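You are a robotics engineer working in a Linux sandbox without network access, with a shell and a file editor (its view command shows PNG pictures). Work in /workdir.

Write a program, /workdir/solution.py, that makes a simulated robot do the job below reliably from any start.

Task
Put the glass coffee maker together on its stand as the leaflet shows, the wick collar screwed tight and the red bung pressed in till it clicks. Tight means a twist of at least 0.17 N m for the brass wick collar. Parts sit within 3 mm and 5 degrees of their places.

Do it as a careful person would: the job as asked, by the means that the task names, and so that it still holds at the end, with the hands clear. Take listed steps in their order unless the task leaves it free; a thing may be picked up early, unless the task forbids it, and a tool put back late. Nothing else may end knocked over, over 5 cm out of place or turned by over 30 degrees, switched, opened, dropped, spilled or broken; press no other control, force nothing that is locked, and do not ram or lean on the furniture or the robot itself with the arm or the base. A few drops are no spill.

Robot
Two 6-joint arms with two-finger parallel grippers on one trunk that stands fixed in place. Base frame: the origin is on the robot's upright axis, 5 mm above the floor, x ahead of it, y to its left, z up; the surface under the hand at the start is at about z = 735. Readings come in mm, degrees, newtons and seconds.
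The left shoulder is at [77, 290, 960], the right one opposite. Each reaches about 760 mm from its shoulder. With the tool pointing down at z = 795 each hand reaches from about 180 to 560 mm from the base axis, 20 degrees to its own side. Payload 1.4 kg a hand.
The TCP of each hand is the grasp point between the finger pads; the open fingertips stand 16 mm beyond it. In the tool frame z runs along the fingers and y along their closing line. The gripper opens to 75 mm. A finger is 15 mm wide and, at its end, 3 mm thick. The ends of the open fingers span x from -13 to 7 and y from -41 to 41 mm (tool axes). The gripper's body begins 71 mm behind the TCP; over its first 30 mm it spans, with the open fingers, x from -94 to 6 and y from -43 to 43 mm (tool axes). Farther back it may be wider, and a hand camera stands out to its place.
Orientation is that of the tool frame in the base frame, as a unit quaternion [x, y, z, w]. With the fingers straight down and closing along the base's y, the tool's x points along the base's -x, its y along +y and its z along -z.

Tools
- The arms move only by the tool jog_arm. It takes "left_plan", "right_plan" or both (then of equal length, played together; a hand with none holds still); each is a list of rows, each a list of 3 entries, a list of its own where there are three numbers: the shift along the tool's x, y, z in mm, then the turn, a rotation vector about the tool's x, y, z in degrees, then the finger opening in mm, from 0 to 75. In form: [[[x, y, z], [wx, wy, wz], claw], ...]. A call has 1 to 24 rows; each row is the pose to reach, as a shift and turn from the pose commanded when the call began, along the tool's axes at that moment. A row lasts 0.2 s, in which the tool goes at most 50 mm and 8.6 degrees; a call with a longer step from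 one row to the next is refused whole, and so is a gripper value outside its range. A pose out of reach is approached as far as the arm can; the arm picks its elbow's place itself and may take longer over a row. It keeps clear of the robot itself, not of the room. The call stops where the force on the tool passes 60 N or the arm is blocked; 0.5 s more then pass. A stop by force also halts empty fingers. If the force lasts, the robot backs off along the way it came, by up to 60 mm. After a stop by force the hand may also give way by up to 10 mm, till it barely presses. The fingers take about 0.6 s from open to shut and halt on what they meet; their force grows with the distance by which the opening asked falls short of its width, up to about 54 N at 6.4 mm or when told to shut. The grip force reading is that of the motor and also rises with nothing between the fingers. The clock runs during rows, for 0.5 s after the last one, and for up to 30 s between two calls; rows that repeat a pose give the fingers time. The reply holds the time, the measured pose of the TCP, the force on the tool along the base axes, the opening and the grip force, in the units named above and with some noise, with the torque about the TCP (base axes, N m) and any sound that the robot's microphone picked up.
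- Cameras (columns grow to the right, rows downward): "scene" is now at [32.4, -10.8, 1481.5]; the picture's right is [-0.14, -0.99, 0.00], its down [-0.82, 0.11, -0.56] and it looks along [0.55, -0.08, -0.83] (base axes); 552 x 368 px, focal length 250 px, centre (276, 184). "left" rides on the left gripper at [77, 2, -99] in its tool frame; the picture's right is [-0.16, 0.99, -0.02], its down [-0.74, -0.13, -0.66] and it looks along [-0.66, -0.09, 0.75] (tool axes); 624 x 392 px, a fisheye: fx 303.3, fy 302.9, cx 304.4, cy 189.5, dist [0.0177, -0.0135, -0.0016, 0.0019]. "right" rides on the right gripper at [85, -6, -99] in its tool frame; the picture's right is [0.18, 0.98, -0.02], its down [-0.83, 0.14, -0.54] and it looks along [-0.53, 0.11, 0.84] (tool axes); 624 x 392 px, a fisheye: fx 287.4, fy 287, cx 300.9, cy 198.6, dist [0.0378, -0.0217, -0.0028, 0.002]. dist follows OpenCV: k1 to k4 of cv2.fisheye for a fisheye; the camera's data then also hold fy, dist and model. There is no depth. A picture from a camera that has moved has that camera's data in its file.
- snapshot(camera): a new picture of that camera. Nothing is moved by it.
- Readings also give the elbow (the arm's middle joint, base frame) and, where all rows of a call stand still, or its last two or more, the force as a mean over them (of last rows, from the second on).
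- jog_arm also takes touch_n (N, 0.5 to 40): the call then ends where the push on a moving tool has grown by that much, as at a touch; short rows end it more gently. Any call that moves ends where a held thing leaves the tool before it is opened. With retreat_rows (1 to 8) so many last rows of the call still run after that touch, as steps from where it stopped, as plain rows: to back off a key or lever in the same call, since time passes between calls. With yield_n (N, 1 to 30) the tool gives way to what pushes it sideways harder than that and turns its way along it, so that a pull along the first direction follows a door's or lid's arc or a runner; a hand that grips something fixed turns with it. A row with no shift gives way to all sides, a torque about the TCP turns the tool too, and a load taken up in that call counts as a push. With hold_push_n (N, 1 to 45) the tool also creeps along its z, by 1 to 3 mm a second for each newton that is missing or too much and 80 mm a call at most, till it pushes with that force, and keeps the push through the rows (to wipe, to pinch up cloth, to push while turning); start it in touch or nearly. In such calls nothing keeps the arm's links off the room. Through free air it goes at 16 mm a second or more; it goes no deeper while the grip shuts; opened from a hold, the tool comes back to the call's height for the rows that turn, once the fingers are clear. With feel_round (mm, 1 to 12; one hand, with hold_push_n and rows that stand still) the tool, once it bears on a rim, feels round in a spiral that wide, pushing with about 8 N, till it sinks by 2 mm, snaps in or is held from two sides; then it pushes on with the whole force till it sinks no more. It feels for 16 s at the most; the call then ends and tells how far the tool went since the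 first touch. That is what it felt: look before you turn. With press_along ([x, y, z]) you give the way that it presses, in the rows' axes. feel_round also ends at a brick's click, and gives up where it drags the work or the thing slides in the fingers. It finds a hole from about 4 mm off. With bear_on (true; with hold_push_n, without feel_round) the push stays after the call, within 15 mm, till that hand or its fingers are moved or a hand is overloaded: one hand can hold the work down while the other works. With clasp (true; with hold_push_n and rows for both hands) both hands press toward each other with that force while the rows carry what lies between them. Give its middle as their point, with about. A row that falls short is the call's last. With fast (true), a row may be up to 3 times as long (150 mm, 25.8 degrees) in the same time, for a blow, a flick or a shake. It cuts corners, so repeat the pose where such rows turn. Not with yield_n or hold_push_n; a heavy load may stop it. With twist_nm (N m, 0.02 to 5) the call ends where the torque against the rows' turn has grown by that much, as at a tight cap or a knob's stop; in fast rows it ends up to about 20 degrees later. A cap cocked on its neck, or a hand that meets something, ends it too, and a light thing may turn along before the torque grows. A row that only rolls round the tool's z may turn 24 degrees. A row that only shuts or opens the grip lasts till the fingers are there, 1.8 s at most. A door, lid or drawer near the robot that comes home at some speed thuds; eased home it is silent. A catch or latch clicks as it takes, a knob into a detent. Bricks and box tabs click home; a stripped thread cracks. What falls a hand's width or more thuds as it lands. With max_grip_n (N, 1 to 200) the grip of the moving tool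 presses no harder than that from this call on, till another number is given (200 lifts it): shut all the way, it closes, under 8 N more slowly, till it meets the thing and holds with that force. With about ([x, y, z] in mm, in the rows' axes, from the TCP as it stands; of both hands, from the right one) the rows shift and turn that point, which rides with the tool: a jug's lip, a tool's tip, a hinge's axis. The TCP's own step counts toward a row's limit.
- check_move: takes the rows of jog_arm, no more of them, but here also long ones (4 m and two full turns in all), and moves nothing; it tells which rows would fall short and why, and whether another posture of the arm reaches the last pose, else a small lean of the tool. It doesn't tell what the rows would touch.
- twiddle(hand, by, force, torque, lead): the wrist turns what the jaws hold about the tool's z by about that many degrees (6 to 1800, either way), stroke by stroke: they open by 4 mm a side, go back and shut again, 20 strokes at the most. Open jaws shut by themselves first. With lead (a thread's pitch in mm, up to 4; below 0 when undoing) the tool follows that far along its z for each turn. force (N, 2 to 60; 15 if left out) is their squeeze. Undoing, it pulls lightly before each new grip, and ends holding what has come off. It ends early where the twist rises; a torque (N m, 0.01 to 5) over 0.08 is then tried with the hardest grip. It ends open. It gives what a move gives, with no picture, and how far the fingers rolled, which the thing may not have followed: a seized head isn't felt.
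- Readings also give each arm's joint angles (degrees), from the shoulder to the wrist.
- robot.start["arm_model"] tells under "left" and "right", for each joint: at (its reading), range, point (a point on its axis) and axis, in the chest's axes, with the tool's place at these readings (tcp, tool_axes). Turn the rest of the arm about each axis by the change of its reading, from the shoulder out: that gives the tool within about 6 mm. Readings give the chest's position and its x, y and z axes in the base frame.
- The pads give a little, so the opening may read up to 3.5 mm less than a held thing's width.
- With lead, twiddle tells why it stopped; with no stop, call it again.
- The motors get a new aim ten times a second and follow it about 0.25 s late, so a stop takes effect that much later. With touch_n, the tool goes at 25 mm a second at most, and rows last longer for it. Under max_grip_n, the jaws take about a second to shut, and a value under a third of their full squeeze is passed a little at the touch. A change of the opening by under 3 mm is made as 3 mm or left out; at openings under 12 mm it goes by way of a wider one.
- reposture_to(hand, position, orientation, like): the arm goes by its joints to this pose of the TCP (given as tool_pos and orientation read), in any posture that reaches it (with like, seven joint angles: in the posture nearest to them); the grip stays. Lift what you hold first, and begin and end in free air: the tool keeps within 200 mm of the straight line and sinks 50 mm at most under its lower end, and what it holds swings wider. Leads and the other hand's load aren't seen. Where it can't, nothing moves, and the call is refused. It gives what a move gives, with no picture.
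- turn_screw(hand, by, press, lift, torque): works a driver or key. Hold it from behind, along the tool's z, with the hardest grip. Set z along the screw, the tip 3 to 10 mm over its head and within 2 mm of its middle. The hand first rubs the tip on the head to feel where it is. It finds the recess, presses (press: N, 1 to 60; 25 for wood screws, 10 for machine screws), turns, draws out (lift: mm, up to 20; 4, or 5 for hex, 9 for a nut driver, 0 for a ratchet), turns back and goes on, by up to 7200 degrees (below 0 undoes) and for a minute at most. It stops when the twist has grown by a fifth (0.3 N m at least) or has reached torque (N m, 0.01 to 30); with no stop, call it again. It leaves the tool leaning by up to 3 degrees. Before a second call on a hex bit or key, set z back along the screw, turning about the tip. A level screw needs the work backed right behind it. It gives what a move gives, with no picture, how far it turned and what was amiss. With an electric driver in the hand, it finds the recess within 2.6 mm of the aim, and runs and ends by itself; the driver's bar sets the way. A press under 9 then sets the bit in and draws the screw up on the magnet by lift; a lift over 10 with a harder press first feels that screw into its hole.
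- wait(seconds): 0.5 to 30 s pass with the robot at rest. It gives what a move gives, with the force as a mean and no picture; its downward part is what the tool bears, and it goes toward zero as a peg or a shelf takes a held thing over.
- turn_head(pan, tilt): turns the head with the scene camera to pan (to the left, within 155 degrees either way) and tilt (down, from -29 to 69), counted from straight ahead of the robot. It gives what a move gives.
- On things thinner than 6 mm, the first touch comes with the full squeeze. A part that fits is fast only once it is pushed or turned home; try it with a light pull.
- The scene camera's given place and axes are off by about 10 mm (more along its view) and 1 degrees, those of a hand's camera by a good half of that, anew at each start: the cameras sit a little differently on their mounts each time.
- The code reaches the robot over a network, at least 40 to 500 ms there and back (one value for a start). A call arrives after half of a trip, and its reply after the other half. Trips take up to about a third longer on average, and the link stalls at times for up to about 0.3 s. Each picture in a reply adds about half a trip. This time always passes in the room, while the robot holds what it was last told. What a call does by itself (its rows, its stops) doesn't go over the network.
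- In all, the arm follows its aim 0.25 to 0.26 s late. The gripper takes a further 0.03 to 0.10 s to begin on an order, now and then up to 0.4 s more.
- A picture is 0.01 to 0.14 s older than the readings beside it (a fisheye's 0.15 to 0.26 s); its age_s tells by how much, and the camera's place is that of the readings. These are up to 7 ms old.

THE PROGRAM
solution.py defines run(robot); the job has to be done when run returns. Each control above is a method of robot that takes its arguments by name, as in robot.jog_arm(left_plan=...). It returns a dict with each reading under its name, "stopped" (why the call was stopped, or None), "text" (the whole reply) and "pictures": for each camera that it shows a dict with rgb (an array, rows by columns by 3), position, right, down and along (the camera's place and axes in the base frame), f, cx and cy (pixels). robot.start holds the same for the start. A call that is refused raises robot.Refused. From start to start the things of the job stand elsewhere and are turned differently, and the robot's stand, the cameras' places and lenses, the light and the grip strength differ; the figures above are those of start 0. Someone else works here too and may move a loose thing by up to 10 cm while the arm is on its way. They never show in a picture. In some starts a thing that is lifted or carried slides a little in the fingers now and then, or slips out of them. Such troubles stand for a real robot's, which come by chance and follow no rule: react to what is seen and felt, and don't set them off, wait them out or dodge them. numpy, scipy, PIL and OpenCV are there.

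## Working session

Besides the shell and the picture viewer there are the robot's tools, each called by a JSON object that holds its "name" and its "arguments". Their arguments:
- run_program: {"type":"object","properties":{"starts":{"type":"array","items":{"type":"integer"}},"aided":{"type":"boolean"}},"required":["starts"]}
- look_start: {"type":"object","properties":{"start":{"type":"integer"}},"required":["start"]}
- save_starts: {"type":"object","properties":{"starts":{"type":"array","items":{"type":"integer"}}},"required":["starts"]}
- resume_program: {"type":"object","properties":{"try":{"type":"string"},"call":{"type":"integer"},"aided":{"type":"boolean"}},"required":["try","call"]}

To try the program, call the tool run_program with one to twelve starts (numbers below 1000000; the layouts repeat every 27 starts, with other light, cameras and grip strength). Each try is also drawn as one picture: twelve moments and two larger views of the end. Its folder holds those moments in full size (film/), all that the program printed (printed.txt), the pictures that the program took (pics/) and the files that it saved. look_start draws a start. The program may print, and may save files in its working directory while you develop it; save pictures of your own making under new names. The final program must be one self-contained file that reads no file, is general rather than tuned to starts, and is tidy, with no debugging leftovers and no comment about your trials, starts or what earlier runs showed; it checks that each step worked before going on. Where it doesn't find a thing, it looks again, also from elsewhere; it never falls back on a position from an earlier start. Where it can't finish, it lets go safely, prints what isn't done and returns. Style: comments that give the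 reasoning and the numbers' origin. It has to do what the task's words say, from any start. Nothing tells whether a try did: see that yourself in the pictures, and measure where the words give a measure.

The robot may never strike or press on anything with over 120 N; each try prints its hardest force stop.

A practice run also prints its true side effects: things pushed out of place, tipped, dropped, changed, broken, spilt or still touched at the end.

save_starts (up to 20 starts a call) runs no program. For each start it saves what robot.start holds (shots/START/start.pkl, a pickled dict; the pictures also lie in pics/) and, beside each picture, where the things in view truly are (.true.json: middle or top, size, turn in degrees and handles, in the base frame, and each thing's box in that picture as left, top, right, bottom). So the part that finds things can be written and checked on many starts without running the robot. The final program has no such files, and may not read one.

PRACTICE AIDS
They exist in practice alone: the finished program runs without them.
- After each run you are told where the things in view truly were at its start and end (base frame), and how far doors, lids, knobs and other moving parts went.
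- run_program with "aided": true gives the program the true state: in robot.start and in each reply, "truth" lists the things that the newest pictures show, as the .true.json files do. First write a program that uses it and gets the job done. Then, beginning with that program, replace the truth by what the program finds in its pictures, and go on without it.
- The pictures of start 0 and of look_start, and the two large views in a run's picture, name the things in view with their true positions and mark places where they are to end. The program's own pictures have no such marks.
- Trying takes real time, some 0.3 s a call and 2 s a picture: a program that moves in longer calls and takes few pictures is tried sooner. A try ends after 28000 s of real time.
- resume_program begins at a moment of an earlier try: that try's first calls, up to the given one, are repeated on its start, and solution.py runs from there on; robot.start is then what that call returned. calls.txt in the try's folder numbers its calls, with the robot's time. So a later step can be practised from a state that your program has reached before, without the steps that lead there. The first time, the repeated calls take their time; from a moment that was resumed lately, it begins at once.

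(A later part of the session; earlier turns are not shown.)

```bash
cd /workdir && cat src/70_rig.py src/20_arm.py
```

```text
# ------------------------------------------------------------------- moving

OPEN = 75.0
ROWS = 24       # the most that a call takes
MARGIN = 22.0   # kept from things on the way: fast moves trail and cut corners by up to 15 mm
GUARD = 18.0    # the robot stops an arm about this far short of the other
# From how the joints trail their aims, in free air and when bearing on the table: the springs
# (80 and 10 N m a radian, here per degree) and the degrees that friction holds each joint back.
STIFFNESS = np.radians([80, 80, 80, 10, 10, 10])
FRICTION = np.array([0.11, 0.2, 0.13, 0.19, 0.16, 0.14])
# A fading tremor of the aims leaves each joint where it would be without friction. With these
# signs the joints' swings all but cancel at the tool.
TREMOR = FRICTION * [1, 1, -1, 1, 1, -1]
LEVERS = [700, 700, 500, 300, 220, 130]    # from each joint's axis to the farthest point that it moves
# The detours that are tried: so far up, and so far back toward the shoulder.
DETOURS = ((50, 0), (0, 60), (85, 0), (70, 60), (130, 20), (120, 60), (0, 150), (130, 110), (220, 40), (220, 140),
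           (320, 80), (320, 200))


class Dropped(Trouble):
    def __init__(self, name, hand):
        super().__init__(f"the {name} slipped out of the {hand} hand")
        self.name, self.hand = name, hand


class Rig:
    """The robot as calibrated: where its hands truly are, and how to bring them somewhere."""

    def __init__(self, robot, world):
        self.robot, self.world, self.reply = robot, world, robot.start
        self.models = {hand: ArmModel(robot.start, hand) for hand in HANDS}
        self.motors = {hand: self.models[hand].read_joints(robot.start) for hand in HANDS}
        self.aim = dict(self.motors)
        self.aim_unsure = dict.fromkeys(HANDS, False)
        # Per joint: the backlash taken up, and what the aim is ahead for friction and for the load.
        self.play, self.drag, self.bias = ({hand: np.zeros(6) for hand in HANDS} for _ in range(3))
        self.opening = dict.fromkeys(HANDS, OPEN)    # as last ordered
        self.loads = {}                              # per hand, the held part's name and pose in the tool frame
        self.span = {}                               # per hand, the opening that was read on that part
        self.barred = {hand: [] for hand in HANDS}   # postures in which the robot would not go on
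        self.heard = ""

    def call(self, name, **arguments):
        self.reply = getattr(self.robot, name)(**arguments)
        for hand in HANDS:
            motors = self.models[hand].read_joints(self.reply)
            self.play[hand] = np.clip(self.play[hand] + motors - self.motors[hand], -BACKLASH, BACKLASH)
            self.motors[hand] = motors
        self.heard += f" {self.reply.get('heard') or ''}"
        return self.reply

    def joints(self, hand):
        return self.motors[hand] - self.play[hand]

    def tool(self, hand):
        return self.models[hand].true_chain(self.joints(hand))[0]

    def held(self, hand):
        """Pose of the part in the hand."""
        return self.tool(hand) @ self.loads[hand][1]

    def width(self, hand):
        return self.reply[hand + "_width"]

    def look(self, hand):
        self.call("wait", seconds=0.5)    # a picture is up to 0.26 s old, so the arm must have been still
        picture, model = self.robot.snapshot(camera=hand)["pictures"][hand], self.models[hand]
        # The camera's place is given more finely than the joints' angles.
        self.motors[hand] = model.invert(camera_pose(picture) @ inverse(model.mount), self.motors[hand])
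        joints, widths = {h: self.joints(h) for h in HANDS}, {h: self.width(h) for h in HANDS}
        return View(hand, picture, self.models, joints, widths, self.loads)

    # ---- what is free

    def solve(self, hand, T, guess=None, slack=3.0):
        """Motor angles for a true pose that keep off the joints' limits, or None."""
        model = self.models[hand]
        if guess is None:
            # Elbow up, arm turned toward the target, wrist rolled to the hand's heading.
            azimuth = bearing(T[:3, 3] - model.base)
            guess = [azimuth * model.axes[0][2], 35, 95, 0, 90, np.clip(wrap(hand_yaw(T) - azimuth), -100, 100)]
        joints = model.solve(T, guess)
        return joints if joints is not None and model.slack(joints) >= slack else None

    def clearance(self, hand, joints, width=None, touching=(), wary=False, bare=False):
        """Least distance of the arm and, unless bare, its load from the room and the other arm.

        The fingers and the load may come as near as they like to the things named in touching.
        """
        T, pivots, _ = self.models[hand].true_chain(joints)
        points = gripper_points(round(self.width(hand) if width is None else width))
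        fingers, body = points[points[:, 2] > -70], points[points[:, 2] <= -70]
        if hand in self.loads and not bare:
            name, grip = self.loads[hand]
            fingers = np.vstack([fingers, apply(grip, SHAPES[name].surface)])
        centres, radii = arm_balls(self.models[hand], T, pivots)
        groups = ((apply(T, fingers), 0.0, touching),
                  (np.vstack([centres, apply(T, body)]), np.r_[radii, np.zeros(len(body))], ()))
        gaps = [4 * np.abs(joints - barred).max() - 10 for barred in self.barred[hand]]    # free from 8 degrees off
        if OTHER[hand] not in touching:
            gaps += [self.arm_gap(OTHER[hand], points, radii) - GUARD for points, radii, _ in groups]
        return min(gaps + [self.world.clearance(*group, wary) for group in groups])

    def arm_gap(self, hand, points, radii):
        """Least distance from some balls to an arm and to what it holds."""
        T, pivots, _ = self.models[hand].true_chain(self.motors[hand])
        centres, sizes = arm_balls(self.models[hand], T, pivots)
        gaps = (np.linalg.norm(points[:, None] - centres, axis=-1) - sizes).min(1)
        gripper = gripper_tree(round(self.width(hand)))
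        gaps = np.minimum(gaps, gripper.query(apply(inverse(T), points), distance_upper_bound=200)[0] - 3)
        if hand in self.loads:
            name, grip = self.loads[hand]
            gaps = np.minimum(gaps, SHAPES[name].distance(apply(inverse(T @ grip), points)))
        return float((gaps - radii).min())

    def route(self, hand, goal):
        """Postures that lead to the goal: straight if that is free, else over and behind things."""
        start, model = self.motors[hand], self.models[hand]
        ends = np.array([model.true_chain(joints)[0][:3, 3] for joints in (start, goal)])
        tight = np.array([self.clearance(hand, joints) for joints in (start, goal)])
        tight = tight - 0.3 * np.abs(tight) - 1

        def is_free(first, last, wary=False):
            # The margin asked for grows with the distance from the ends, where it may be tight.
            sweep = np.abs(np.radians(last - first)) @ LEVERS    # mm that any point moves at most
            share = 0.0
            while share < 1:
                joints = first + share * (last - first)
                room = self.clearance(hand, joints, wary=wary)
                away = np.linalg.norm(ends - model.true_chain(joints)[0][:3, 3], axis=1)
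                if room < min(MARGIN, *(tight + 0.15 * away)):
                    return False
                share += np.clip(room - MARGIN / 2, 8.0, 80.0) / max(sweep, 1e-6)
            return True

        def detours(joints):
            T = model.true_chain(joints)[0]
            backs = np.array([heading(bearing(model.base - T[:3, 3]) + aside) for aside in (0, 30, -30, 55, -55)])
            for up, behind in DETOURS:
                shifts = up * UP + behind * backs
                if hand in self.loads:
                    here, *there = self.world.inland((T @ self.loads[hand][1])[:3, 3] + [0 * UP, *shifts])
                    shifts = shifts[np.array(there) >= min(here - 15, INLAND)]
                via = self.solve(hand, shifted(T, shifts[0]), joints) if len(shifts) else None
                if via is not None and is_free(joints, via):
                    yield via

        if is_free(start, goal, wary=np.linalg.norm(ends[1] - ends[0]) > 40):
            return [goal]
        ways = [[a, b, goal] for a, b in product([start, *detours(start)], [goal, *detours(goal)])]
        ways.sort(key=lambda way: np.abs(np.diff([start] + way, axis=0))[:, :4].sum())
        way = next((way for wary in (True, False) for way in ways if is_free(way[0], way[1], wary)), None)
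        return way or self.explore(model, start, goal, is_free)

    @staticmethod
    def explore(model, start, goal, is_free):
        """A way out of a tight corner: trees of random free steps grow from both ends till they see each other."""
        random, trees = np.random.default_rng(0), ([[start]], [[goal]])
        for n in range(600):
            tree, other = trees[n % 2], trees[1 - n % 2]
            target = tree[0][0] + random.normal(size=6) * [30, 25, 30, 30, 30, 20]
            branch = min(tree, key=lambda branch: np.linalg.norm(branch[-1] - target))
            joints = branch[-1] + 25 * unit(target - branch[-1])
            if model.slack(joints) > 3 and is_free(joints, branch[-1]):
                tree.append(branch + [joints])
                partner = min(other, key=lambda branch: np.linalg.norm(branch[-1] - joints))
                if is_free(joints, partner[-1]):
                    return (tree[-1] + partner[::-1])[::(-1) ** n][1:]
        return None

    # ---- moves

    def jog(self, hand, aims, **options):
        """Send postures as rows; False if the robot stopped. Rows count from the last aim, so that is kept track of."""
        model = self.models[hand]
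        for first in range(0, len(aims), ROWS):
            origin, batch = inverse(model.chain(self.aim[hand])[0]), aims[first:first + ROWS]
            steps = [origin @ model.chain(aim)[0] for aim in batch]
            rows = [[T[:3, 3].tolist(), turn_of(T[:3, :3]).tolist(), self.opening[hand]] for T in steps]
            reply = self.call("jog_arm", **{hand + "_plan": rows}, **options)
            stopped = reply["stopped"] or any("out of reach" in key for key in reply)
            # After a stop the robot has put its aim about where the arm is.
            self.aim[hand] = self.motors[hand] if stopped else batch[-1]
            self.aim_unsure[hand] |= bool(stopped)
            self.feel_loads()
            if stopped:
                return False
        return True

    def feel_loads(self):
        for hand in list(self.loads):
            if self.width(hand) < self.span[hand] - 5:
                name, grip = self.loads.pop(hand)
                self.world.places[name], self.bias[hand] = self.tool(hand) @ grip, np.zeros(6)
                raise Dropped(name, hand)

    def sweep(self, hand, aims, pace):
        """Rows through these aims at so many mm each (a fifth as many degrees), easing in and out if fast."""
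        legs = [np.linspace(a, b, int(np.abs(b - a).max() / 3) + 2)[1:] for a, b in zip(aims[:-1], aims[1:])]
        marks = np.vstack([aims[:1], *legs])
        poses = [self.models[hand].chain(mark)[0] for mark in marks]
        steps = [max(distance, 5 * angle, 1e-6) for distance, angle in map(apart, poses[:-1], poses[1:])]
        length = np.cumsum([0, *steps])
        weights = np.ones(int(length[-1] / pace) + 1)
        if pace > 12 and length[-1] > 12:
            weights = np.r_[0.4, weights, 0.4]
        along = np.cumsum(weights) / weights.sum() * length[-1]
        return list(np.stack([np.interp(along, length, angles) for angles in marks.T], 1))

    def lead(self, hand, postures):
        """Aims that bring the motors to these postures: each joint's is ahead by what its friction takes."""
        aims, last = [], self.motors[hand]
        for posture in postures:
            step = posture - last
            self.drag[hand] = np.where(np.abs(step) > 0.05, FRICTION * np.sign(step), self.drag[hand])
            aims.append(posture + self.bias[hand] + self.drag[hand])
            last = posture
        return aims

    def adapt(self, hand):
        """In free air, what the arm is still off its aim comes from its load: allow for it from now on."""
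        if self.aim_unsure[hand]:
            self.aim[hand], self.aim_unsure[hand] = self.motors[hand] + self.bias[hand] + self.drag[hand], False
        model = self.models[hand]
        lag = model.chain(self.motors[hand])[0][:3, 3] - model.chain(self.aim[hand] - self.drag[hand])[0][:3, 3]
        if lag[2] > 9 or np.hypot(*lag[:2]) > 14 - 0.7 * min(lag[2], 0):    # no part's weight does that
            self.relax(hand)
            raise Trouble(f"the {hand} hand has met something")
        # Every move ends some 0.15 degrees off by chance, so a small surprise counts for little.
        surprise = self.aim[hand] - self.motors[hand] - self.drag[hand] - self.bias[hand]
        self.bias[hand] = self.bias[hand] + np.clip(np.abs(surprise).max(), 0.35, 0.9) * surprise

    def relax(self, hand):
        """Put the aim where the arm is: a load then rests on its support, and the hand stays put when it lets go."""
        self.bias[hand], self.drag[hand] = np.zeros(6), np.zeros(6)
        self.jog(hand, self.sweep(hand, np.array([self.aim[hand], self.motors[hand]]), 6))

    def travel(self, hand, goal):
        """Bring the arm to a posture by a free way."""
        way = None if goal is None else self.route(hand, goal)
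        if way is None:
            raise Trouble(f"no free way for the {hand} arm")
        for postures in (way, [goal]):    # once more if the load has turned out to be other than allowed for
            aims, pace = [self.aim[hand]] + self.lead(hand, postures), 24 if hand in self.loads else 38
            rows = [row for leg in zip(aims[:-1], aims[1:]) for row in self.sweep(hand, np.array(leg), pace)]
            if not self.jog(hand, rows):
                break
            self.adapt(hand)
            if np.abs(self.motors[hand] - goal).max() < 4:
                return
        self.barred[hand].append(self.motors[hand])
        raise Trouble(f"the {hand} arm did not get through")

    def follow(self, hand, poses, pace, force=(0, 0, 0), point=(0, 0, 0), **options):
        """Go through true poses while bearing with a force at a point of the tool frame.

        The joints are springs of very unlike stiffness, so an aim straight beyond the point would
        push askew. Each joint's aim is instead ahead by just the torque that the force asks of it.
        """
        postures, torques = [self.motors[hand]], []
        for target in poses:
            joints = self.solve(hand, target, postures[-1], slack=-3)
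            if joints is None:
                raise Trouble(f"out of the {hand} arm's reach")
            T, pivots, axes = self.models[hand].true_chain(joints)
            postures.append(joints + self.play[hand])
            torques.append(np.cross(axes, apply(T, point) - pivots) @ force / 1000)
        aims = np.array(self.lead(hand, postures[1:])) + np.array(torques) / STIFFNESS
        return self.jog(hand, self.sweep(hand, np.vstack([self.aim[hand], aims]), pace), **options)

    def move(self, hand, target, pace=10.0, free=True):
        """Go straight to a true pose; free says that nothing is touched there."""
        start = self.tool(hand)
        distance, angle = apart(start, target)
        count = int(max(distance / 10, angle / 5)) + 1
        if not self.follow(hand, [between(start, target, (n + 1) / count) for n in range(count)], pace):
            raise Trouble(f"the {hand} hand was stopped")
        if free:
            self.adapt(hand)

    def lift(self, hand, target):
        """Raise the held part to a pose of the tool, pulling along its axis with just the force that it takes.

        A wrist that is left to sag under that force drags the part along, or jams it in its seat.
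        """
        start, point = self.tool(hand), apply(self.loads[hand][1], SHAPES[self.loads[hand][0]].height / 2 * UP)
        height, risen, short, force = max(target[2, 3] - start[2, 3], 4), 0.0, np.inf, 0.0
        for _ in range(40):
            goal = min(risen + (4 if short > 2.5 else 20), height)
            self.follow(hand, [between(start, target, goal / height)], 5, force * UP, point)
            risen = self.tool(hand)[2, 3] - start[2, 3]
            if risen > height - 3:
                return self.adapt(hand)
            short = goal - risen
            force = min(force + np.clip(short / 5, -1, 1), 20)    # the arm gives about 5 mm a newton
        self.relax(hand)
        raise Trouble(f"the {self.loads[hand][0]} does not come up")

    def ease(self, hand, target, rows=2):
        """A move of some millimetres, spread over so many rows, and freed of friction by the tremor."""
        joints = self.solve(hand, target, self.motors[hand], slack=-3)
        if joints is None:
            raise Trouble(f"out of the {hand} arm's reach")
        row = np.arange(1, rows + 6)[:, None]
        share, swing = np.minimum(row / rows, 1), (-1) ** row * np.interp(row, [1, rows + 4, rows + 5], [2.2, 0.8, 0])
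        self.jog(hand, list((1 - share) * self.aim[hand] + share * (joints + self.bias[hand]) + swing * TREMOR))
        self.drag[hand], self.play[hand] = np.zeros(6), np.zeros(6)

    def settle(self, hand, target, tolerance=1.2, point=(0, 0, 0)):
        """Bring a point of the tool frame to its place in free air; each try lands within about a millimetre."""
        for attempt in range(6):
            miss = np.linalg.norm((apply(self.tool(hand), point) - apply(target, point)) * [1, 1, 0.6])
            if miss < tolerance * (1 + 0.15 * attempt):
                return
            if miss > 8:
                self.move(hand, target, pace=6)
            else:
                self.ease(hand, target)
                self.adapt(hand)

    def back_off(self, hand):
        """Get clear of things: a load straight up, an empty hand back along its fingers."""
        for _ in range(7 if hand in self.loads else 3):
            T = self.tool(hand)
            T = shifted(T, 20 * (UP if hand in self.loads else -T[:3, 2]))
            is_clear = self.clearance(hand, self.motors[hand], touching=HANDS) > 15
            if is_clear or self.solve(hand, T, self.motors[hand]) is None:
                return
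            self.move(hand, T, pace=5, free=False)

    def grip(self, hand, opening, **options):
        """Order an opening, wait for the fingers and return the width that they reach."""
        self.opening[hand] = float(opening)
        self.jog(hand, [self.aim[hand]] * 4, **options)
        return self.width(hand)


# ---------------------------------------------------------------- arm model

REAL_JOINTS = [0, 1, 3, 4, 5, 6]    # the third of the seven readings is a joint that this arm lacks
# Masses (kg) of the links beyond joints 2 to 6, estimated from their size, and the give of each
# joint (degrees per N m) that, with these masses, accounts for the sag that the cameras measure.
LINK_MASS = np.array([1.4, 1.0, 0.45, 0.4, 0.7])
JOINT_GIVE = np.array([0.0, 0.05, 0.04, 0.2, 0.8, 0.0])
BACKLASH = np.array([0.08, 0, 0, 0, 0, 0])    # degrees either way; gravity takes it up in the other joints
OFFSETS, CAMERA, SAG, FOOTING = slice(0, 6), slice(6, 12), 12, slice(13, 18)


class ArmModel:
    """Kinematics of one arm, and the errors of its readings as far as they are calibrated.

    `error` holds the joints' constant offsets, the camera's shift and turn in its own axes, the
    relative size of the sag under gravity less one, and the shift and tilt of the arm's foot.
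    """

    def __init__(self, start, hand):
        model = start["arm_model"][hand]
        chest = pose(start["chest position"], nearest_turn(np.array(start["chest axes"]).T))
        self.hand = hand
        self.home = np.array(model["at"])[REAL_JOINTS]
        self.limits = np.array(model["range"])[REAL_JOINTS]
        self.points = apply(chest, np.array(model["point"])[REAL_JOINTS])
        self.axes = unit(np.array(model["axis"])[REAL_JOINTS] @ chest[:3, :3].T)
        self.tool = chest @ pose(model["tcp"], nearest_turn(np.array(model["tool_axes"]).T))
        self.base = self.points[0] * [1, 1, 0]
        self.error = np.zeros(18)
        self.mount = inverse(self.read_pose(start)) @ camera_pose(start["pictures"][hand])

    def read_pose(self, reply):
        return pose(reply[self.hand + "_tool_pos"], Rotation.from_quat(reply[self.hand + "_orientation"]).as_matrix())

    def read_joints(self, reply):
        """The motors' angles. They are read to 0.1 degrees, so the tool's position, read to 0.1 mm, refines them."""
        joints = np.array(reply[self.hand + "_joint angles"])[REAL_JOINTS]
        T, J = self.jacobian(joints)
        J = np.radians(J[:3])
        return joints + J.T @ np.linalg.solve(J @ J.T + np.eye(3), reply[self.hand + "_tool_pos"] - T[:3, 3])

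    def chain(self, joints):
        """The tool's pose, and a point on each joint's axis with that axis."""
        R, t, points, axes = np.eye(3), np.zeros(3), np.zeros((6, 3)), np.zeros((6, 3))
        for i in range(6):
            points[i], axes[i] = R @ self.points[i] + t, R @ self.axes[i]
            R = R @ turn(self.axes[i] * (joints[i] - self.home[i]))
            t = points[i] - R @ self.points[i]
        return pose(t, R) @ self.tool, points, axes

    def jacobian(self, joints):
        """The tool's pose, and its shift and turn per radian of each joint."""
        T, points, axes = self.chain(joints)
        return T, np.vstack([(skew(axes) @ (T[:3, 3] - points)[..., None])[..., 0].T, axes.T])

    def invert(self, target, guess):
        """The chain's angles for a pose, or None (damped least squares; a radian counts as 200 mm)."""
        joints, last, scale = np.array(guess, float), np.inf, np.radians([1, 1, 1, 200, 200, 200])
        for _ in range(40):
            T, J = self.jacobian(joints)
            miss = np.r_[target[:3, 3] - T[:3, 3], scale[3:] * turn_of(target[:3, :3] @ T[:3, :3].T)]
            size, J = np.linalg.norm(miss), J * scale[:, None]
            if size < 0.02 or abs(last - size) < 1e-3 * size:
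                break
            step = np.linalg.solve(J.T @ J + 0.01 * np.eye(6), J.T @ miss)
            joints, last = joints + step * min(1, 25 / np.abs(step).max()), size
            joints = np.clip(joints, self.limits[:, 0] - 8, self.limits[:, 1] + 8)
        return joints if size < 0.2 else None

    def sag(self, joints):
        T, points, axes = self.chain(joints)
        centres = np.vstack([(points[1:4] + points[2:5]) / 2, points[5], apply(T, [-40, 0, -95])])
        moments = np.cumsum((centres * LINK_MASS[:, None])[::-1], 0)[::-1]
        masses = np.cumsum(LINK_MASS[::-1])[::-1]
        torque = (skew(moments - masses[:, None] * points[1:]) @ (-9.81e-3 * UP) * axes[1:]).sum(1)
        return JOINT_GIVE * np.r_[0, torque]

    def deviation(self, joints):
        return self.error[OFFSETS] + (1 + self.error[SAG]) * self.sag(joints)

    def footing(self):
        R = turn([*self.error[FOOTING][3:], 0])
        return pose(self.points[0] - R @ self.points[0] + self.error[FOOTING][:3], R)

    def true_chain(self, joints):
        """As chain, but where the arm truly is at these angles of its motors."""
        T, points, axes = self.chain(joints + self.deviation(joints))
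        footing = self.footing()
        return footing @ T, apply(footing, points), axes @ footing[:3, :3].T

    def camera(self):
        """The camera's true pose in the tool frame."""
        return self.mount @ pose(self.error[CAMERA][:3], turn(self.error[CAMERA][3:]))

    def solve(self, target, guess):
        """Motor angles that truly put the tool at the target, or None."""
        links = self.invert(inverse(self.footing()) @ target, guess)
        return None if links is None else links - self.deviation(links - self.error[OFFSETS])

    def slack(self, joints):
        """Degrees left to the nearest joint limit; the elbow is straight at 14, and stiff and inexact near it."""
        low = np.maximum(self.limits[:, 0], [-180, -180, 28, -180, 8, -180])
        return float(np.minimum(joints - low, self.limits[:, 1] - joints).min())
```

```bash
cd /workdir && cat src/05_head.py src/45_parts.py src/60_world.py src/95_run.py; cat dev/full.py dev/mk.sh dev/x17.py dev/x22.py
```

```text
"""Puts the glass coffee maker together on its stand, in the leaflet's order.

The wick collar is screwed onto the burner, the burner is slid under the stand's ring and the globe
set into that ring; the bung is pressed into the globe till it clicks; then come the funnel, the
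filter rod and the lid.

The arms' readings are off by far more than the 3 mm that the job allows, so the program first
calibrates both arms on what their cameras see from many postures. It finds each part by fitting
its shape to the edges in the pictures, measures it again in the fingers and over its seat, and
checks it once it has let go. A step that goes wrong is tried again after a new look at the table.
"""



def box_distance(points, centre, half, rounding=0.0):
    """Signed distance to an upright box with rounded corners."""
    q = np.abs(points - centre) - half + [rounding, rounding, 0]
    level = np.hypot(*np.maximum(q[..., :2], 0).T).T + np.minimum(q[..., :2].max(-1), 0) - rounding
    return np.hypot(np.maximum(level, 0), np.maximum(q[..., 2], 0)) + np.minimum(np.maximum(level, q[..., 2]), 0)


class Stand:
    """The stand, with its origin on the table under the ring's middle and x toward its post.

    The guide for the burner is a U of low rails that opens toward -x.
    """

    PLATE_TOP = 14.0
    radius, height = 115.0, 90.0
    ring = Lathe([(29.5, 74.5), (36.8, 74.5), (36.8, 84), (30.5, 84)],
                 circles=[(36.8, 84), (36.8, 74.5), (30.5, 84), (29.5, 74.5)], walls=[(36.8, 74.5, 36.8, 84)])
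    post = Lathe([(0, 13), (9, 13), (9, 20), (5.3, 23), (5.3, 86), (0, 90)], circles=[], walls=[(5.3, 25, 5.3, 72)])
    post_place = np.array([55.5, 0.0, 0.0])
    # Straight edges of the half with y > 0: plate's top and foot, rails' top and foot, lead-in.
    lines = np.array([(-97, 0, 13, -97, 40, 13), (-79, 58, 13, 55, 58, 13), (72.6, 40, 13, 72.6, 0, 13),
                      (-97, 0, 0, -97, 40, 0), (-79, 58, 0, 55, 58, 0),
                      (-20, 26.4, 19, 25, 26.4, 19), (26.5, 25, 19, 26.5, 0, 19),
                      (-20, 26.4, 13, 25, 26.4, 13), (26.5, 25, 13, 26.5, 0, 13),
                      (-40, 31.5, 19, -24, 27.2, 19)], float)

    def distance(self, points):
        half = np.where([False, True, False], np.abs(points), points)
        return np.min([box_distance(points, [-12, 0, 6.5], [85, 58, 6.5], 18),
                       self.ring.distance(points), self.post.distance(points - self.post_place),
                       box_distance(points, [45, 0, 79], [9, 5, 4.5]),
                       box_distance(half, [5, 30.5, 16], [28, 4.1, 3]), box_distance(half, [-33, 34, 16], [10, 4.5, 3]),
                       box_distance(points, [30, 0, 16], [3.5, 34, 3])], 0)

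    def edges(self, eye, spacing):
        ring, post = self.ring.edges(eye, spacing), self.post.edges(eye - self.post_place, spacing)
        points, tangents = [ring[0], post[0] + self.post_place], [ring[1], post[1]]
        for line in np.vstack([self.lines, self.lines * [1, -1, 1, 1, -1, 1]]):
            count = int(np.linalg.norm(line[3:] - line[:3]) / spacing) + 1
            points.append(line[:3] + (np.arange(count)[:, None] + 0.5) / count * (line[3:] - line[:3]))
            tangents.append(np.tile(unit(line[3:] - line[:3]), (count, 1)))
        return np.vstack(points), np.vstack(tangents)


# All sizes are measured from close pictures of the parts, good to about half a millimetre.
GLOBE_BALL = arc(44.8, 42.5, 13.0, 81.0)
SHAPES = {
    "stand": Stand(),
    "collar": Lathe([(0, 0), (15, 0), (15, 12.5), (11, 14.3), (3.7, 14.5), (3.7, 19.5), (2, 22), (0, 22)],
                    circles=[(15, 0), (15, 12.5), (3.7, 14.5)], walls=[(15, 0, 15, 12.5), (3.7, 14.5, 3.7, 19.5)]),
    "burner": Lathe([(0, 0), (26, 0), (26, 23.2), (19.5, 30), (10, 31), (10, 38), (6.5, 38), (6.5, 25), (0, 25)],
                    circles=[(26, 0), (26, 23.2), (10, 38), (6.5, 38)],
                    walls=[(26, 0, 26, 23.2), (26, 23.2, 19.5, 30), (10, 31, 10, 38)]),
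    # The lamp is the burner with its collar screwed on.
    "lamp": Lathe([(0, 0), (26, 0), (26, 23.2), (19.5, 30), (15, 30.4), (15, 43), (11, 44.8), (3.7, 45), (3.7, 50),
                   (2, 52.5), (0, 52.5)],
                  circles=[(26, 0), (26, 23.2), (15, 30.5), (15, 43), (3.7, 45)],
                  walls=[(26, 0, 26, 23.2), (26, 23.2, 19.5, 30), (15, 30.5, 15, 43), (3.7, 45, 3.7, 50)]),
    "bung": Lathe([(7, 0), (15.2, 0), (17.4, 4), (17.4, 14.3), (22, 14.3), (22, 26.7), (8, 26.7), (7, 23)],
                  circles=[(15.2, 0), (22, 14.3), (22, 26.7), (8, 26.7)],
                  walls=[(17.4, 4, 17.4, 14.3), (22, 14.3, 22, 26.7)]),
    "lid": Lathe([(0, 0), (30, 0), (30, 6.6), (38, 6.6), (38, 9.6), (10, 16), (11, 18), (11, 33), (8, 35), (0, 35)],
                 circles=[(30, 0), (38, 6.6), (38, 9.6), (11, 33)], walls=[(11, 18, 11, 33)]),
    "globe": Lathe([(0, 0), (27, 0), (28, 9), (36, 9), (36, 11.3)] + GLOBE_BALL
                   + [(20.5, 93), (21.2, 93), (21.2, 122.3), (20.5, 125), (17.7, 125), (17.7, 85), (0, 85)],
                   circles=[(27, 0), (36, 11.3), (21.2, 93), (21.2, 122.3), (17.7, 125)],
                   walls=[(21.2, 93, 21.2, 122.3)] + stretches(GLOBE_BALL)),
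    "funnel": Lathe([(4.2, 0), (6, 0), (6, 100), (13, 100), (13, 111), (36, 138), (36, 184), (36.7, 184), (36.7, 192),
                     (33, 192), (33, 139), (4.2, 108)],
                    circles=[(6, 0), (13, 100), (36.7, 184), (36.7, 192), (34.6, 192)],
                    walls=[(36.7, 184, 36.7, 192), (36, 138, 36, 184), (13, 111, 36, 138), (13, 100, 13, 111),
                           (6, 0, 6, 100)]),
    "rod": Lathe([(0, 0), (3.5, 0), (3.5, 24), (11.3, 35), (3.8, 42), (3.8, 77), (6.6, 79), (6.6, 96),
                  (3.7, 97.5), (0, 97.5)],
                 circles=[(3.7, 97.5)],
                 walls=[(3.3, 3, 3.3, 23), (5.4, 26, 11.3, 35), (11.3, 35, 3.8, 42), (3.8, 42, 3.8, 77),
                        (6.6, 79, 6.6, 96)]),
    # The rack's posts, each with its end of the board.
    "tube": Lathe([(0, 0), (40, 0), (40, 17), (16, 17), (16, 114.5), (9, 114.5), (7, 112), (7, 14), (0, 14)],
                  circles=[(16, 114.5), (9, 114.5)], walls=[(16, 17, 16, 114.5)]),
    "socket": Lathe([(0, 0), (40, 0), (40, 17), (12, 17), (12, 46), (4, 46), (4, 14), (0, 14)],
                    circles=[(12, 46), (4, 46)], walls=[(12, 17, 12, 46)]),
}
# The post that each part stands in, the height of its foot there, the board's middle and the posts' distance.
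RACK_POSTS = {"funnel": "tube", "rod": "socket"}
RACK_FOOT = {"funnel": 15.0, "rod": 17.0}
RACK_BOARD, RACK_SPAN = cylinder(35, 17), 90.0
# The leans at which a part can rest on the table: on the edges of its outline's hull that its middle is over.
RESTS = {"stand": (), "collar": (0, 90, 144), "burner": (0, 90, 140, 180), "lamp": (0, 90, 119),
         "bung": (0, 66, 90, 180), "lid": (0, 139, 180), "globe": (0, 45, 77, 107), "funnel": (78, 89, 180),
         "rod": (94,)}
TOPPLING = 25.0    # from a smaller lean than this, each part that can stand drops onto its foot


def resting(name, spot, tilt, yaw=0.0):
    """The pose of a part that rests with its middle over a spot, its top tilted toward the yaw."""
    R = turn([0, 0, yaw]) @ turn([0, tilt, 0])
    points = SHAPES[name].surface @ R.T
    return pose(spot - [*points[:, :2].mean(0), points[:, 2].min()], R)


# --------------------------------------------------------- room and planning

class Trouble(Exception):
    """A step that did not work out."""


STRAY = 100.0     # how far someone else may move a loose thing
INLAND = 100.0    # a part that falls may skid this far, so loads are kept that far from the table's edge if they can be


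@lru_cache(maxsize=None)
def gripper_points(width):
    """Points over the fingers and the gripper's body (tool axes)."""
    points = []
    for z in (14.2, 10, 5, 0, -6, -13.5, -21, -30, -38, -47, -57, -66):
        far = np.interp(z, *FINGER_FAR_EDGE)
        for x in np.linspace(far, 6, int((6 - far) / 9) + 2):
            for y in (np.interp(z, *FINGER_SPLAY), np.interp(z, *FINGER_THICKNESS)):
                points += [(x, width / 2 + y, z), (x, -width / 2 - y, z)]
    body = np.stack(np.meshgrid(np.linspace(-94, 6, 9), np.linspace(-44, 44, 8), [-71, -86, -101]), -1).reshape(-1, 3)
    on_surface = (body[:, 2] == -71) | (np.abs(body[:, 1]) == 44) | (np.abs(body[:, 0] + 44) == 50)
    return np.vstack([points, body[on_surface]])


@lru_cache(maxsize=None)
def gripper_tree(width):
    return cKDTree(gripper_points(width))


def arm_balls(model, T, pivots):
    """Balls (centres, radii) round the camera, its bracket, the wrist and the forearm, sized from pictures."""
    camera = model.camera()
    housing = apply(camera, [0, 0, -10])
    hand = [housing] + [(x, housing[1] * x / 70, -110) for x in (15, 30, 45, 60)] + [(-44, 0, -125), (-44, 0, -160)]
    forearm = np.linspace(pivots[3], pivots[2], 6)
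    # The fifth joint's motor stands out 50 mm from its pivot, away from where the wrist's axes cross.
    wrist = [(pivots[3] + pivots[4]) / 2, pivots[4] + 25 * unit(pivots[4] - apply(T, [-44, 0, -166]))]
    return np.vstack([apply(T, hand), wrist, forearm]), np.array([16] + [8] * 4 + [38] * 4 + [48] * 6)


class World:
    """Where things are believed to be."""

    def __init__(self):
        # Until the table has been seen, everything below this height counts as taken: the tallest
        # part, the funnel in its rack, stands 207 mm above a table at about 735.
        self.table = 960.0
        self.top = None        # which plots are the table's free top
        self.places = {}       # pose of each part that is not in a hand
        self.loose = set()     # the parts that stand free on the table
        self.fixtures = []     # (shape, pose) of what only has to be kept clear of, such as the rack's board
        self.clutter = None    # points seen on other things, such as the leaflet

    def in_rack(self, name):
        """Whether a thing is one of the rack's posts or stands in one."""
        return any(np.linalg.norm((self.places[name] - self.places[post])[:2, 3]) < 15 for post in RACK_POSTS.values())

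    def inland(self, points):
        """How far these points are from the nearest edge of the table's free top, seen from above."""
        plots = (np.asarray(points)[:, :2] - TABLE_AREA[0]) / PLOT
        return PLOT * ndimage.map_coordinates(ndimage.distance_transform_edt(self.top), plots.T, order=1)

    def obstacles(self, ignore=()):
        return [(SHAPES[name], T) for name, T in self.places.items() if name not in ignore] + self.fixtures

    def clearance(self, points, radii=0.0, ignore=(), wary=False):
        """Least distance from these balls to anything but the things named; if wary, also to
        wherever a loose part may have been moved."""
        # The trunk and the shoulders, as large as check_move shows the robot to take them.
        room = np.minimum(box_distance(points, [0, 0, 0], [175, 400, 850]),
                          box_distance(np.abs(points), [60, 300, 0], [70, 70, 990], 70))
        if "table" not in ignore:
            room = np.minimum(room, points[:, 2] - self.table)
        if self.clutter is not None:    # a thing may reach 30 mm beyond the features on it
            room = np.minimum(room, self.clutter.query(points, distance_upper_bound=150)[0] - 30)
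        for name in self.loose if wary else ():
            aside = np.hypot(*(points - self.places[name][:3, 3])[:, :2].T) - SHAPES[name].radius - STRAY
            room = np.minimum(room, np.maximum(aside, points[:, 2] - self.table - SHAPES[name].height))
        least = (room - radii).min()
        for shape, T in self.obstacles(ignore):
            local = apply(inverse(T), points)
            rough = np.maximum(np.hypot(local[:, 0], local[:, 1]) - shape.radius, local[:, 2] - shape.height) - radii
            near = rough < least
            if near.any():
                least = min(least, (shape.distance(local[near]) - np.broadcast_to(radii, near.shape)[near]).min())
        return float(least)


def run(robot):
    job = Job(robot)
    steps = job.steps()
    while steps and job.attempt(*steps[0]):
        steps.pop(0)
    undone = [text for text, _ in steps]
    if not job.attempt("Clearing the hands", job.withdraw):
        undone.append("Clearing the hands")
    print(f"Not done: {'; '.join(undone)}." if undone else "The coffee maker is put together.")
trace(Job,'workplace','start_collar','run_down','lift_lamp','take_body','wrench','place_lamp','slide_lamp','assemble','press_bung','lay_aside','recover')
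trace(Handler,'put_back','insert','enter','is_home','close_on','set_down','stopover','turn_over');trace(Sight,'review','check','measure_grip','refresh','tour')
Berth.__repr__=lambda s:str(s.position.round(1))
import traceback
def after(cls,n,f):
    g=getattr(cls,n)
    def k(s,*a,**kw):
        out=g(s,*a,**kw);f(s,out,*a,**kw);return out
    setattr(cls,n,k)
def tr(r,n):
    t=r.robot.truth.get('burner' if n=='lamp' else n);return '' if not t else f"| true {t['centre'][:2]} foot {t['foot_top_z'][0]} tilt {t['tilt']}"
def rel(r):
    t=r.robot.truth;return wrap(t['collar']['yaw']-t['burner']['yaw']) if 'collar' in t and 'burner' in t else ''
after(Job,'twist',lambda s,t,h:log('   twist %.3f'%t))
def _fo(s,ok,h,poses,pace,force=(0,0,0),*a,**k):
    if all(s.opening[x]==0 for x in HANDS) and s.width(OTHER[h])>40: log('     w yaw %.1f'%hand_yaw(s.tool(h)),'M',s.reply[h+'_wrist_torque'][2],s.reply[OTHER[h]+'_wrist_torque'][2],'lag6 %.1f'%(s.aim[h]-s.motors[h])[5],'rel',rel(s))
    elif pace==5 and a: log('     lift F %.1f'%force[2],(s.tool(h)-poses[-1])[:3,3].round(1),'z %.0f'%s.tool(h)[2,3],'ang %.1f'%apart(s.tool(h),poses[-1])[1])
    elif s.opening[h]==27: log('     p',np.round(force[2]),s.tool(h)[:3,3].round(1),s.reply[h+'_force'],list(k),tr(s,'bung'))
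after(Rig,'follow',_fo)
def _ea(s,o,h,T,rows=2):
    if rows>2: n,g=s.loads[h];log('   ease in',n,(s.held(h)[:3,3]-(T@g)[:3,3]).round(1),tr(s,n))
after(Rig,'ease',_ea)
after(Handler,'close_on',lambda s,o,h,n,*a,**k:log('   closed',o,s.rig.width(h),tr(s.rig,n),*(('rel',rel(s.rig),tr(s.rig,'collar')) if n=='lamp' else ())))
after(Sight,'measure_grip',lambda s,o,h:log('   grip',o,s.rig.held(h)[:3,3].round(1),'lean %.1f'%lean(s.rig.held(h)),tr(s.rig,s.rig.loads[h][0])))
after(Handler,'is_home',lambda s,o,n,h:log('   home',o,tr(s.rig,n)))
_ad=Rig.adapt
def _adapt(s,h):
    m=s.models[h];lag=m.chain(s.motors[h])[0][:3,3]-m.chain(s.aim[h]-s.drag[h])[0][:3,3]
    if lag[2]>5 or np.hypot(*lag[:2])>7-0.5*min(lag[2],0): log('   LAG',h,lag.round(1),s.aim_unsure[h],list(s.loads))
    return _ad(s,h)
Rig.adapt=_adapt
_ff=Sight.find_fallen
def ff(s,n,v):
    q=QUIET[0];QUIET[0]=True
    try: f=_ff(s,n,v)
    finally: QUIET[0]=q
    log('   fallen',n,middle(n,f.T).round(1),'lean %.0f head %.0f share %.2f n %d'%(lean(f.T),bearing(f.T[:3,2]),f.share,f.count),tr(s.rig,n));return f
Sight.find_fallen=ff
def job_of(robot,path=None):
    r=begin(robot,path);j=Job.__new__(Job);j.rig,j.world=r,r.world;j.sight=Sight(r);j.handler=Handler(r,j.sight);return j
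def go(robot,path=None,first=0,last=99,pre=None):
    j=job_of(robot,path);r=j.rig;cnt=[0]
    def wrapped(step):
        def f():
            try: step()
            except Exception as e:
                log('TROUBLE',r.robot.n,repr(e),' < '.join(f.name for f in traceback.extract_tb(e.__traceback__)[::-1] if len(f.name)>1));tell(r,*r.robot.fresh);cnt[0]+=1;mark(r,f'trouble{cnt[0]}');raise
        return f
    try:
        if pre: pre(j)
        for k,(text,step) in enumerate(j.steps()):
            if first<=k<=last:
                QUIET[0]=k==0
                if not j.attempt(text,wrapped(step)): log('FAILED',text);break
                mark(r,f'step{k}')
                if k==0: log({n:T[:3,3].round(1).tolist() for n,T in r.world.places.items()});tell(r,*r.robot.truth)
        j.attempt('clear',wrapped(j.withdraw))
    finally: finish(r)
#!/bin/sh
cd /workdir; cat src/[1-8]*.py src/90_job.py dev/h.py dev/full.py "$1" > solution.py; python3 -m py_compile solution.py
def run(robot): go(robot)
def run(robot):
    import glob
    opts=[(f'/workdir/runs/{r}/state_step{k}.pkl',k) for r in ('051_start100','051_start102','050_start85','050_start88','049_start38') for k in (1,7)]
    def d(o):
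        r=pickle.load(open(o[0],'rb'))['reply'];return sum(np.abs(np.subtract(r[h+'_joint angles'],robot.start[h+'_joint angles'])).sum() for h in HANDS)
    p,k=min(opts,key=d);go(robot,p,k+1,k+1+(k==7))
```

```bash
cd /workdir && cmp solution.py dev/final_069.py && ls dev | tr '\n' ' ' && cat dev/h.py && nproc && ls runs | tail -15
```

```text
__pycache__ all.pkl armv.py ba.py base0.py base1.py calls.py cam.py dry.py dry2.py dry3.py dry4.py dry5.py dryall.sh dryv.py e1.py e2.py e3.py e4.py ed.py endrel.py endst.py final_042.py final_069.py fitall.py fitfinger.py fitkin.py full.py fun1.pkl fun4.pkl fun5.pkl fun6.pkl fun7.pkl h.py judge.py kin.py kv.py lag.py ld.py lib.py lint.py met.py met_get.py mk.sh mont.py mounts.pkl odd.py pathall.sh pnp.py pnp2.py pnp3.py raw1.py raw2.py raw3.py sfm.py sv.py t1.py t10.py t11.py t14.py t15.py t2.py t20.py t21.py t22.py t23.py t24.py t25.py t26.py t27.py t28.py t29.py t3.py t30.py t31.py t32.py t33.py t34.py t35.py t36.py t37.py t38.py t39.py t4.py t40.py t5.py t50.py t51.py t52.py t53.py t54.py t55.py t56.py t57.py t58.py t59.py t6.py t7.py t8.py t9.py t_cal.py t_fall.py t_fit.py tfit.py todo.txt top11.pkl vw.py w0.pkl w1.pkl w10.pkl w11.pkl w12.pkl w13.pkl w2.pkl w3.pkl w4.pkl w5.pkl w6.pkl w7.pkl w8.pkl w9.pkl x1.py x10.py x11.py x12.py x13.py x14.py x15.py x16.py x17.py x18.py x19.py x2.py x20.py x21.py x22.py x23.py x3.py x4.py x5.py x6.py x7.py x8.py x9.py # dev harness appended after src: recording
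import pickle,time
np.set_printoptions(precision=2,suppress=True,linewidth=200)
def tpose(t): return pose(t['centre'][:2]+[t['foot_top_z'][0]],turn([0,0,t['yaw']+90]))@pose([12.1,0,0]) if 'stand' in t['name'] else pose(t['centre'][:2]+[t['foot_top_z'][0]])
class Spy:
    def __init__(s,robot): s.robot=robot;s.start=robot.start;s.Refused=robot.Refused;s.n=0;s.truth={};s.log=[];s.fresh=[];s.note(robot.start)
    def note(s,r):
        for t in r.get('truth') or []: s.truth[t['name'].split()[-1]]=t
    def __getattr__(s,name):
        def f(**k):
            r=getattr(s.robot,name)(**k);s.n+=1;s.note(r)
            if name=='snapshot': s.last=r['pictures'][k['camera']];s.fresh=[t['name'].split()[-1] for t in r.get('truth') or []]
            s.log.append((name,k,{a:b for a,b in r.items() if a not in('pictures','text')}))
            extra={a:b for a,b in r.items() if not a.startswith(('left_','right_','chest','head','text','truth','pictures','time_s','stopped in','stops so far','taken')) and 'joints allow' not in a and b is not None}
            if extra: log('   !',s.n,extra)
            return r
        return f
LOG=open('dbg.txt','w');KEEP=[]
def log(*a): print(*a,file=LOG,flush=True)
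def nameof(sh): return next((n for n,s in SHAPES.items() if s is sh),None) or '^'+nameof(sh.shape)
_fit=fit_shape;QUIET=[False]
def fit_shape(shape,start,spread,sightings,pivot=(0,0,0)):
    f=_fit(shape,start,spread,sightings,pivot)
    if not QUIET[0]:
        log('     fit %-8s'%nameof(shape),[getattr(s[0],'no',-1) for s in sightings],'d',(apply(f.T,pivot)-apply(start,pivot)).round(1),'rot',turn_of(f.T[:3,:3]@start[:3,:3].T).round(1),'share %.2f n %d'%(f.share,f.count))
        KEEP.append(('fit',nameof(shape),getattr(shape,'level',None),start,spread,pivot,f.T,[(getattr(v,'no',-1),fr,[(n,T) for s,T in o for n in SHAPES if SHAPES[n] is s]) for v,fr,o in sightings]))
    return f
_look=Rig.look
def look(s,h):
    v=_look(s,h);v.no=s.robot.n
    KEEP.append(('view',v.no,h,dict(s.robot.last,rgb=cv2.imencode('.jpg',s.robot.last['rgb'][...,::-1],[cv2.IMWRITE_JPEG_QUALITY,98,cv2.IMWRITE_JPEG_SAMPLING_FACTOR,cv2.IMWRITE_JPEG_SAMPLING_FACTOR_444])[1]),v.joints,v.widths,v.loads));return v
Rig.look=look
def trace(cls,*names):
    for n in names:
        def mk(f,n):
            def g(s,*a,**k):
                r=getattr(s,'rig',s);log(f'{r.robot.n} {r.reply["time_s"]:.0f}s >{n}',*[x.round(1) if isinstance(x,np.ndarray) and x.ndim==1 else x for x in a if not(isinstance(x,(list,np.ndarray)) and np.ndim(x)!=1) and not (isinstance(x,list) and x and isinstance(x[0],View))])
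                return f(s,*a,**k)
            return g
        if hasattr(cls,n): setattr(cls,n,mk(getattr(cls,n),n))
trace(Handler,'pick','put','release','bring','fetch','line_up','lower');trace(Sight,'search','watch')
def say(r,h,tag=''):
    T=r.tool(h);p=r.reply
    log(f"{r.robot.n} {p['time_s']:6.1f} {tag:10s} p",T[:3,3].round(1),'z',(T[:3,2]*57.3).round(1),'yaw %.1f'%hand_yaw(T),'F',p[h+'_force'],'M',p[h+'_wrist_torque'],'w',p[h+'_width'],p[h+'_grasp_force'],*(('held',r.held(h)[:3,3].round(1)) if h in r.loads else ()))
def tell(r,*names):
    for n in names:
        t=r.robot.truth.get(n)
        if t: log('      truth',n,'' if n in r.robot.fresh else '(old)',t['centre'],'yaw',t['yaw'],'tilt',t['tilt'],t['foot_top_z'])
def state(r):
    w=r.world
    return dict(start=r.first,err={h:r.models[h].error for h in HANDS},rig={k:getattr(r,k) for k in 'motors aim aim_unsure play drag bias opening loads span heard barred'.split()},reply={k:v for k,v in r.reply.items() if k!='pictures'},
      top=w.top,table=w.table,places=w.places,loose=w.loose,fixtures=[(s.radius,s.height,T) for s,T in w.fixtures],clutter=None if w.clutter is None else np.array(w.clutter.data),truth=r.robot.truth,n=r.robot.n)
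def mark(r,tag): pickle.dump(state(r),open(f'state_{tag}.pkl','wb'));log('== mark',tag,'call',r.robot.n);log('   time',r.reply['time_s'])
def restore(robot,path):
    d=pickle.load(open(path,'rb'));w=World();r=Rig(type('R0',(),dict(start=d['start'])),w);r.robot=robot;r.first=d['start'];r.reply=d['reply']
    for h in HANDS: r.models[h].error[:]=d['err'][h]
    for k,v in d['rig'].items(): setattr(r,k,v)
    w.table,w.places,w.loose=d['table'],d['places'],d['loose'];w.fixtures=[(cylinder(a,b),T) for a,b,T in d['fixtures']];w.clutter=None if d['clutter'] is None else cKDTree(d['clutter'])
    w.top=d['top'] if 'top' in d else pickle.load(open('/workdir/dev/top11.pkl','rb'))
    if 'tube' not in w.places: w.places['tube'],w.places['socket']=w.fixtures[0][1],w.fixtures[1][1];w.fixtures=[(RACK_BOARD,w.fixtures[3][1])]
    robot.truth=d['truth'];robot.n=d['n'];return r
def begin(robot,path=None):
    spy=Spy(robot)
    if path: r=restore(spy,path)
    else: r=Rig(spy,World());r.first=robot.start
    return r
def finish(r): pickle.dump((r.first,{h:r.models[h].error for h in HANDS},KEEP,r.robot.log),open('keep.pkl','wb'))
2
064_start102
065_start102
066_start102
067_start102
068_start102
069_start56
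069_start57
069_start60
069_start64
069_start67
069_start69
069_start70
069_start71
069_start72
069_start73
```

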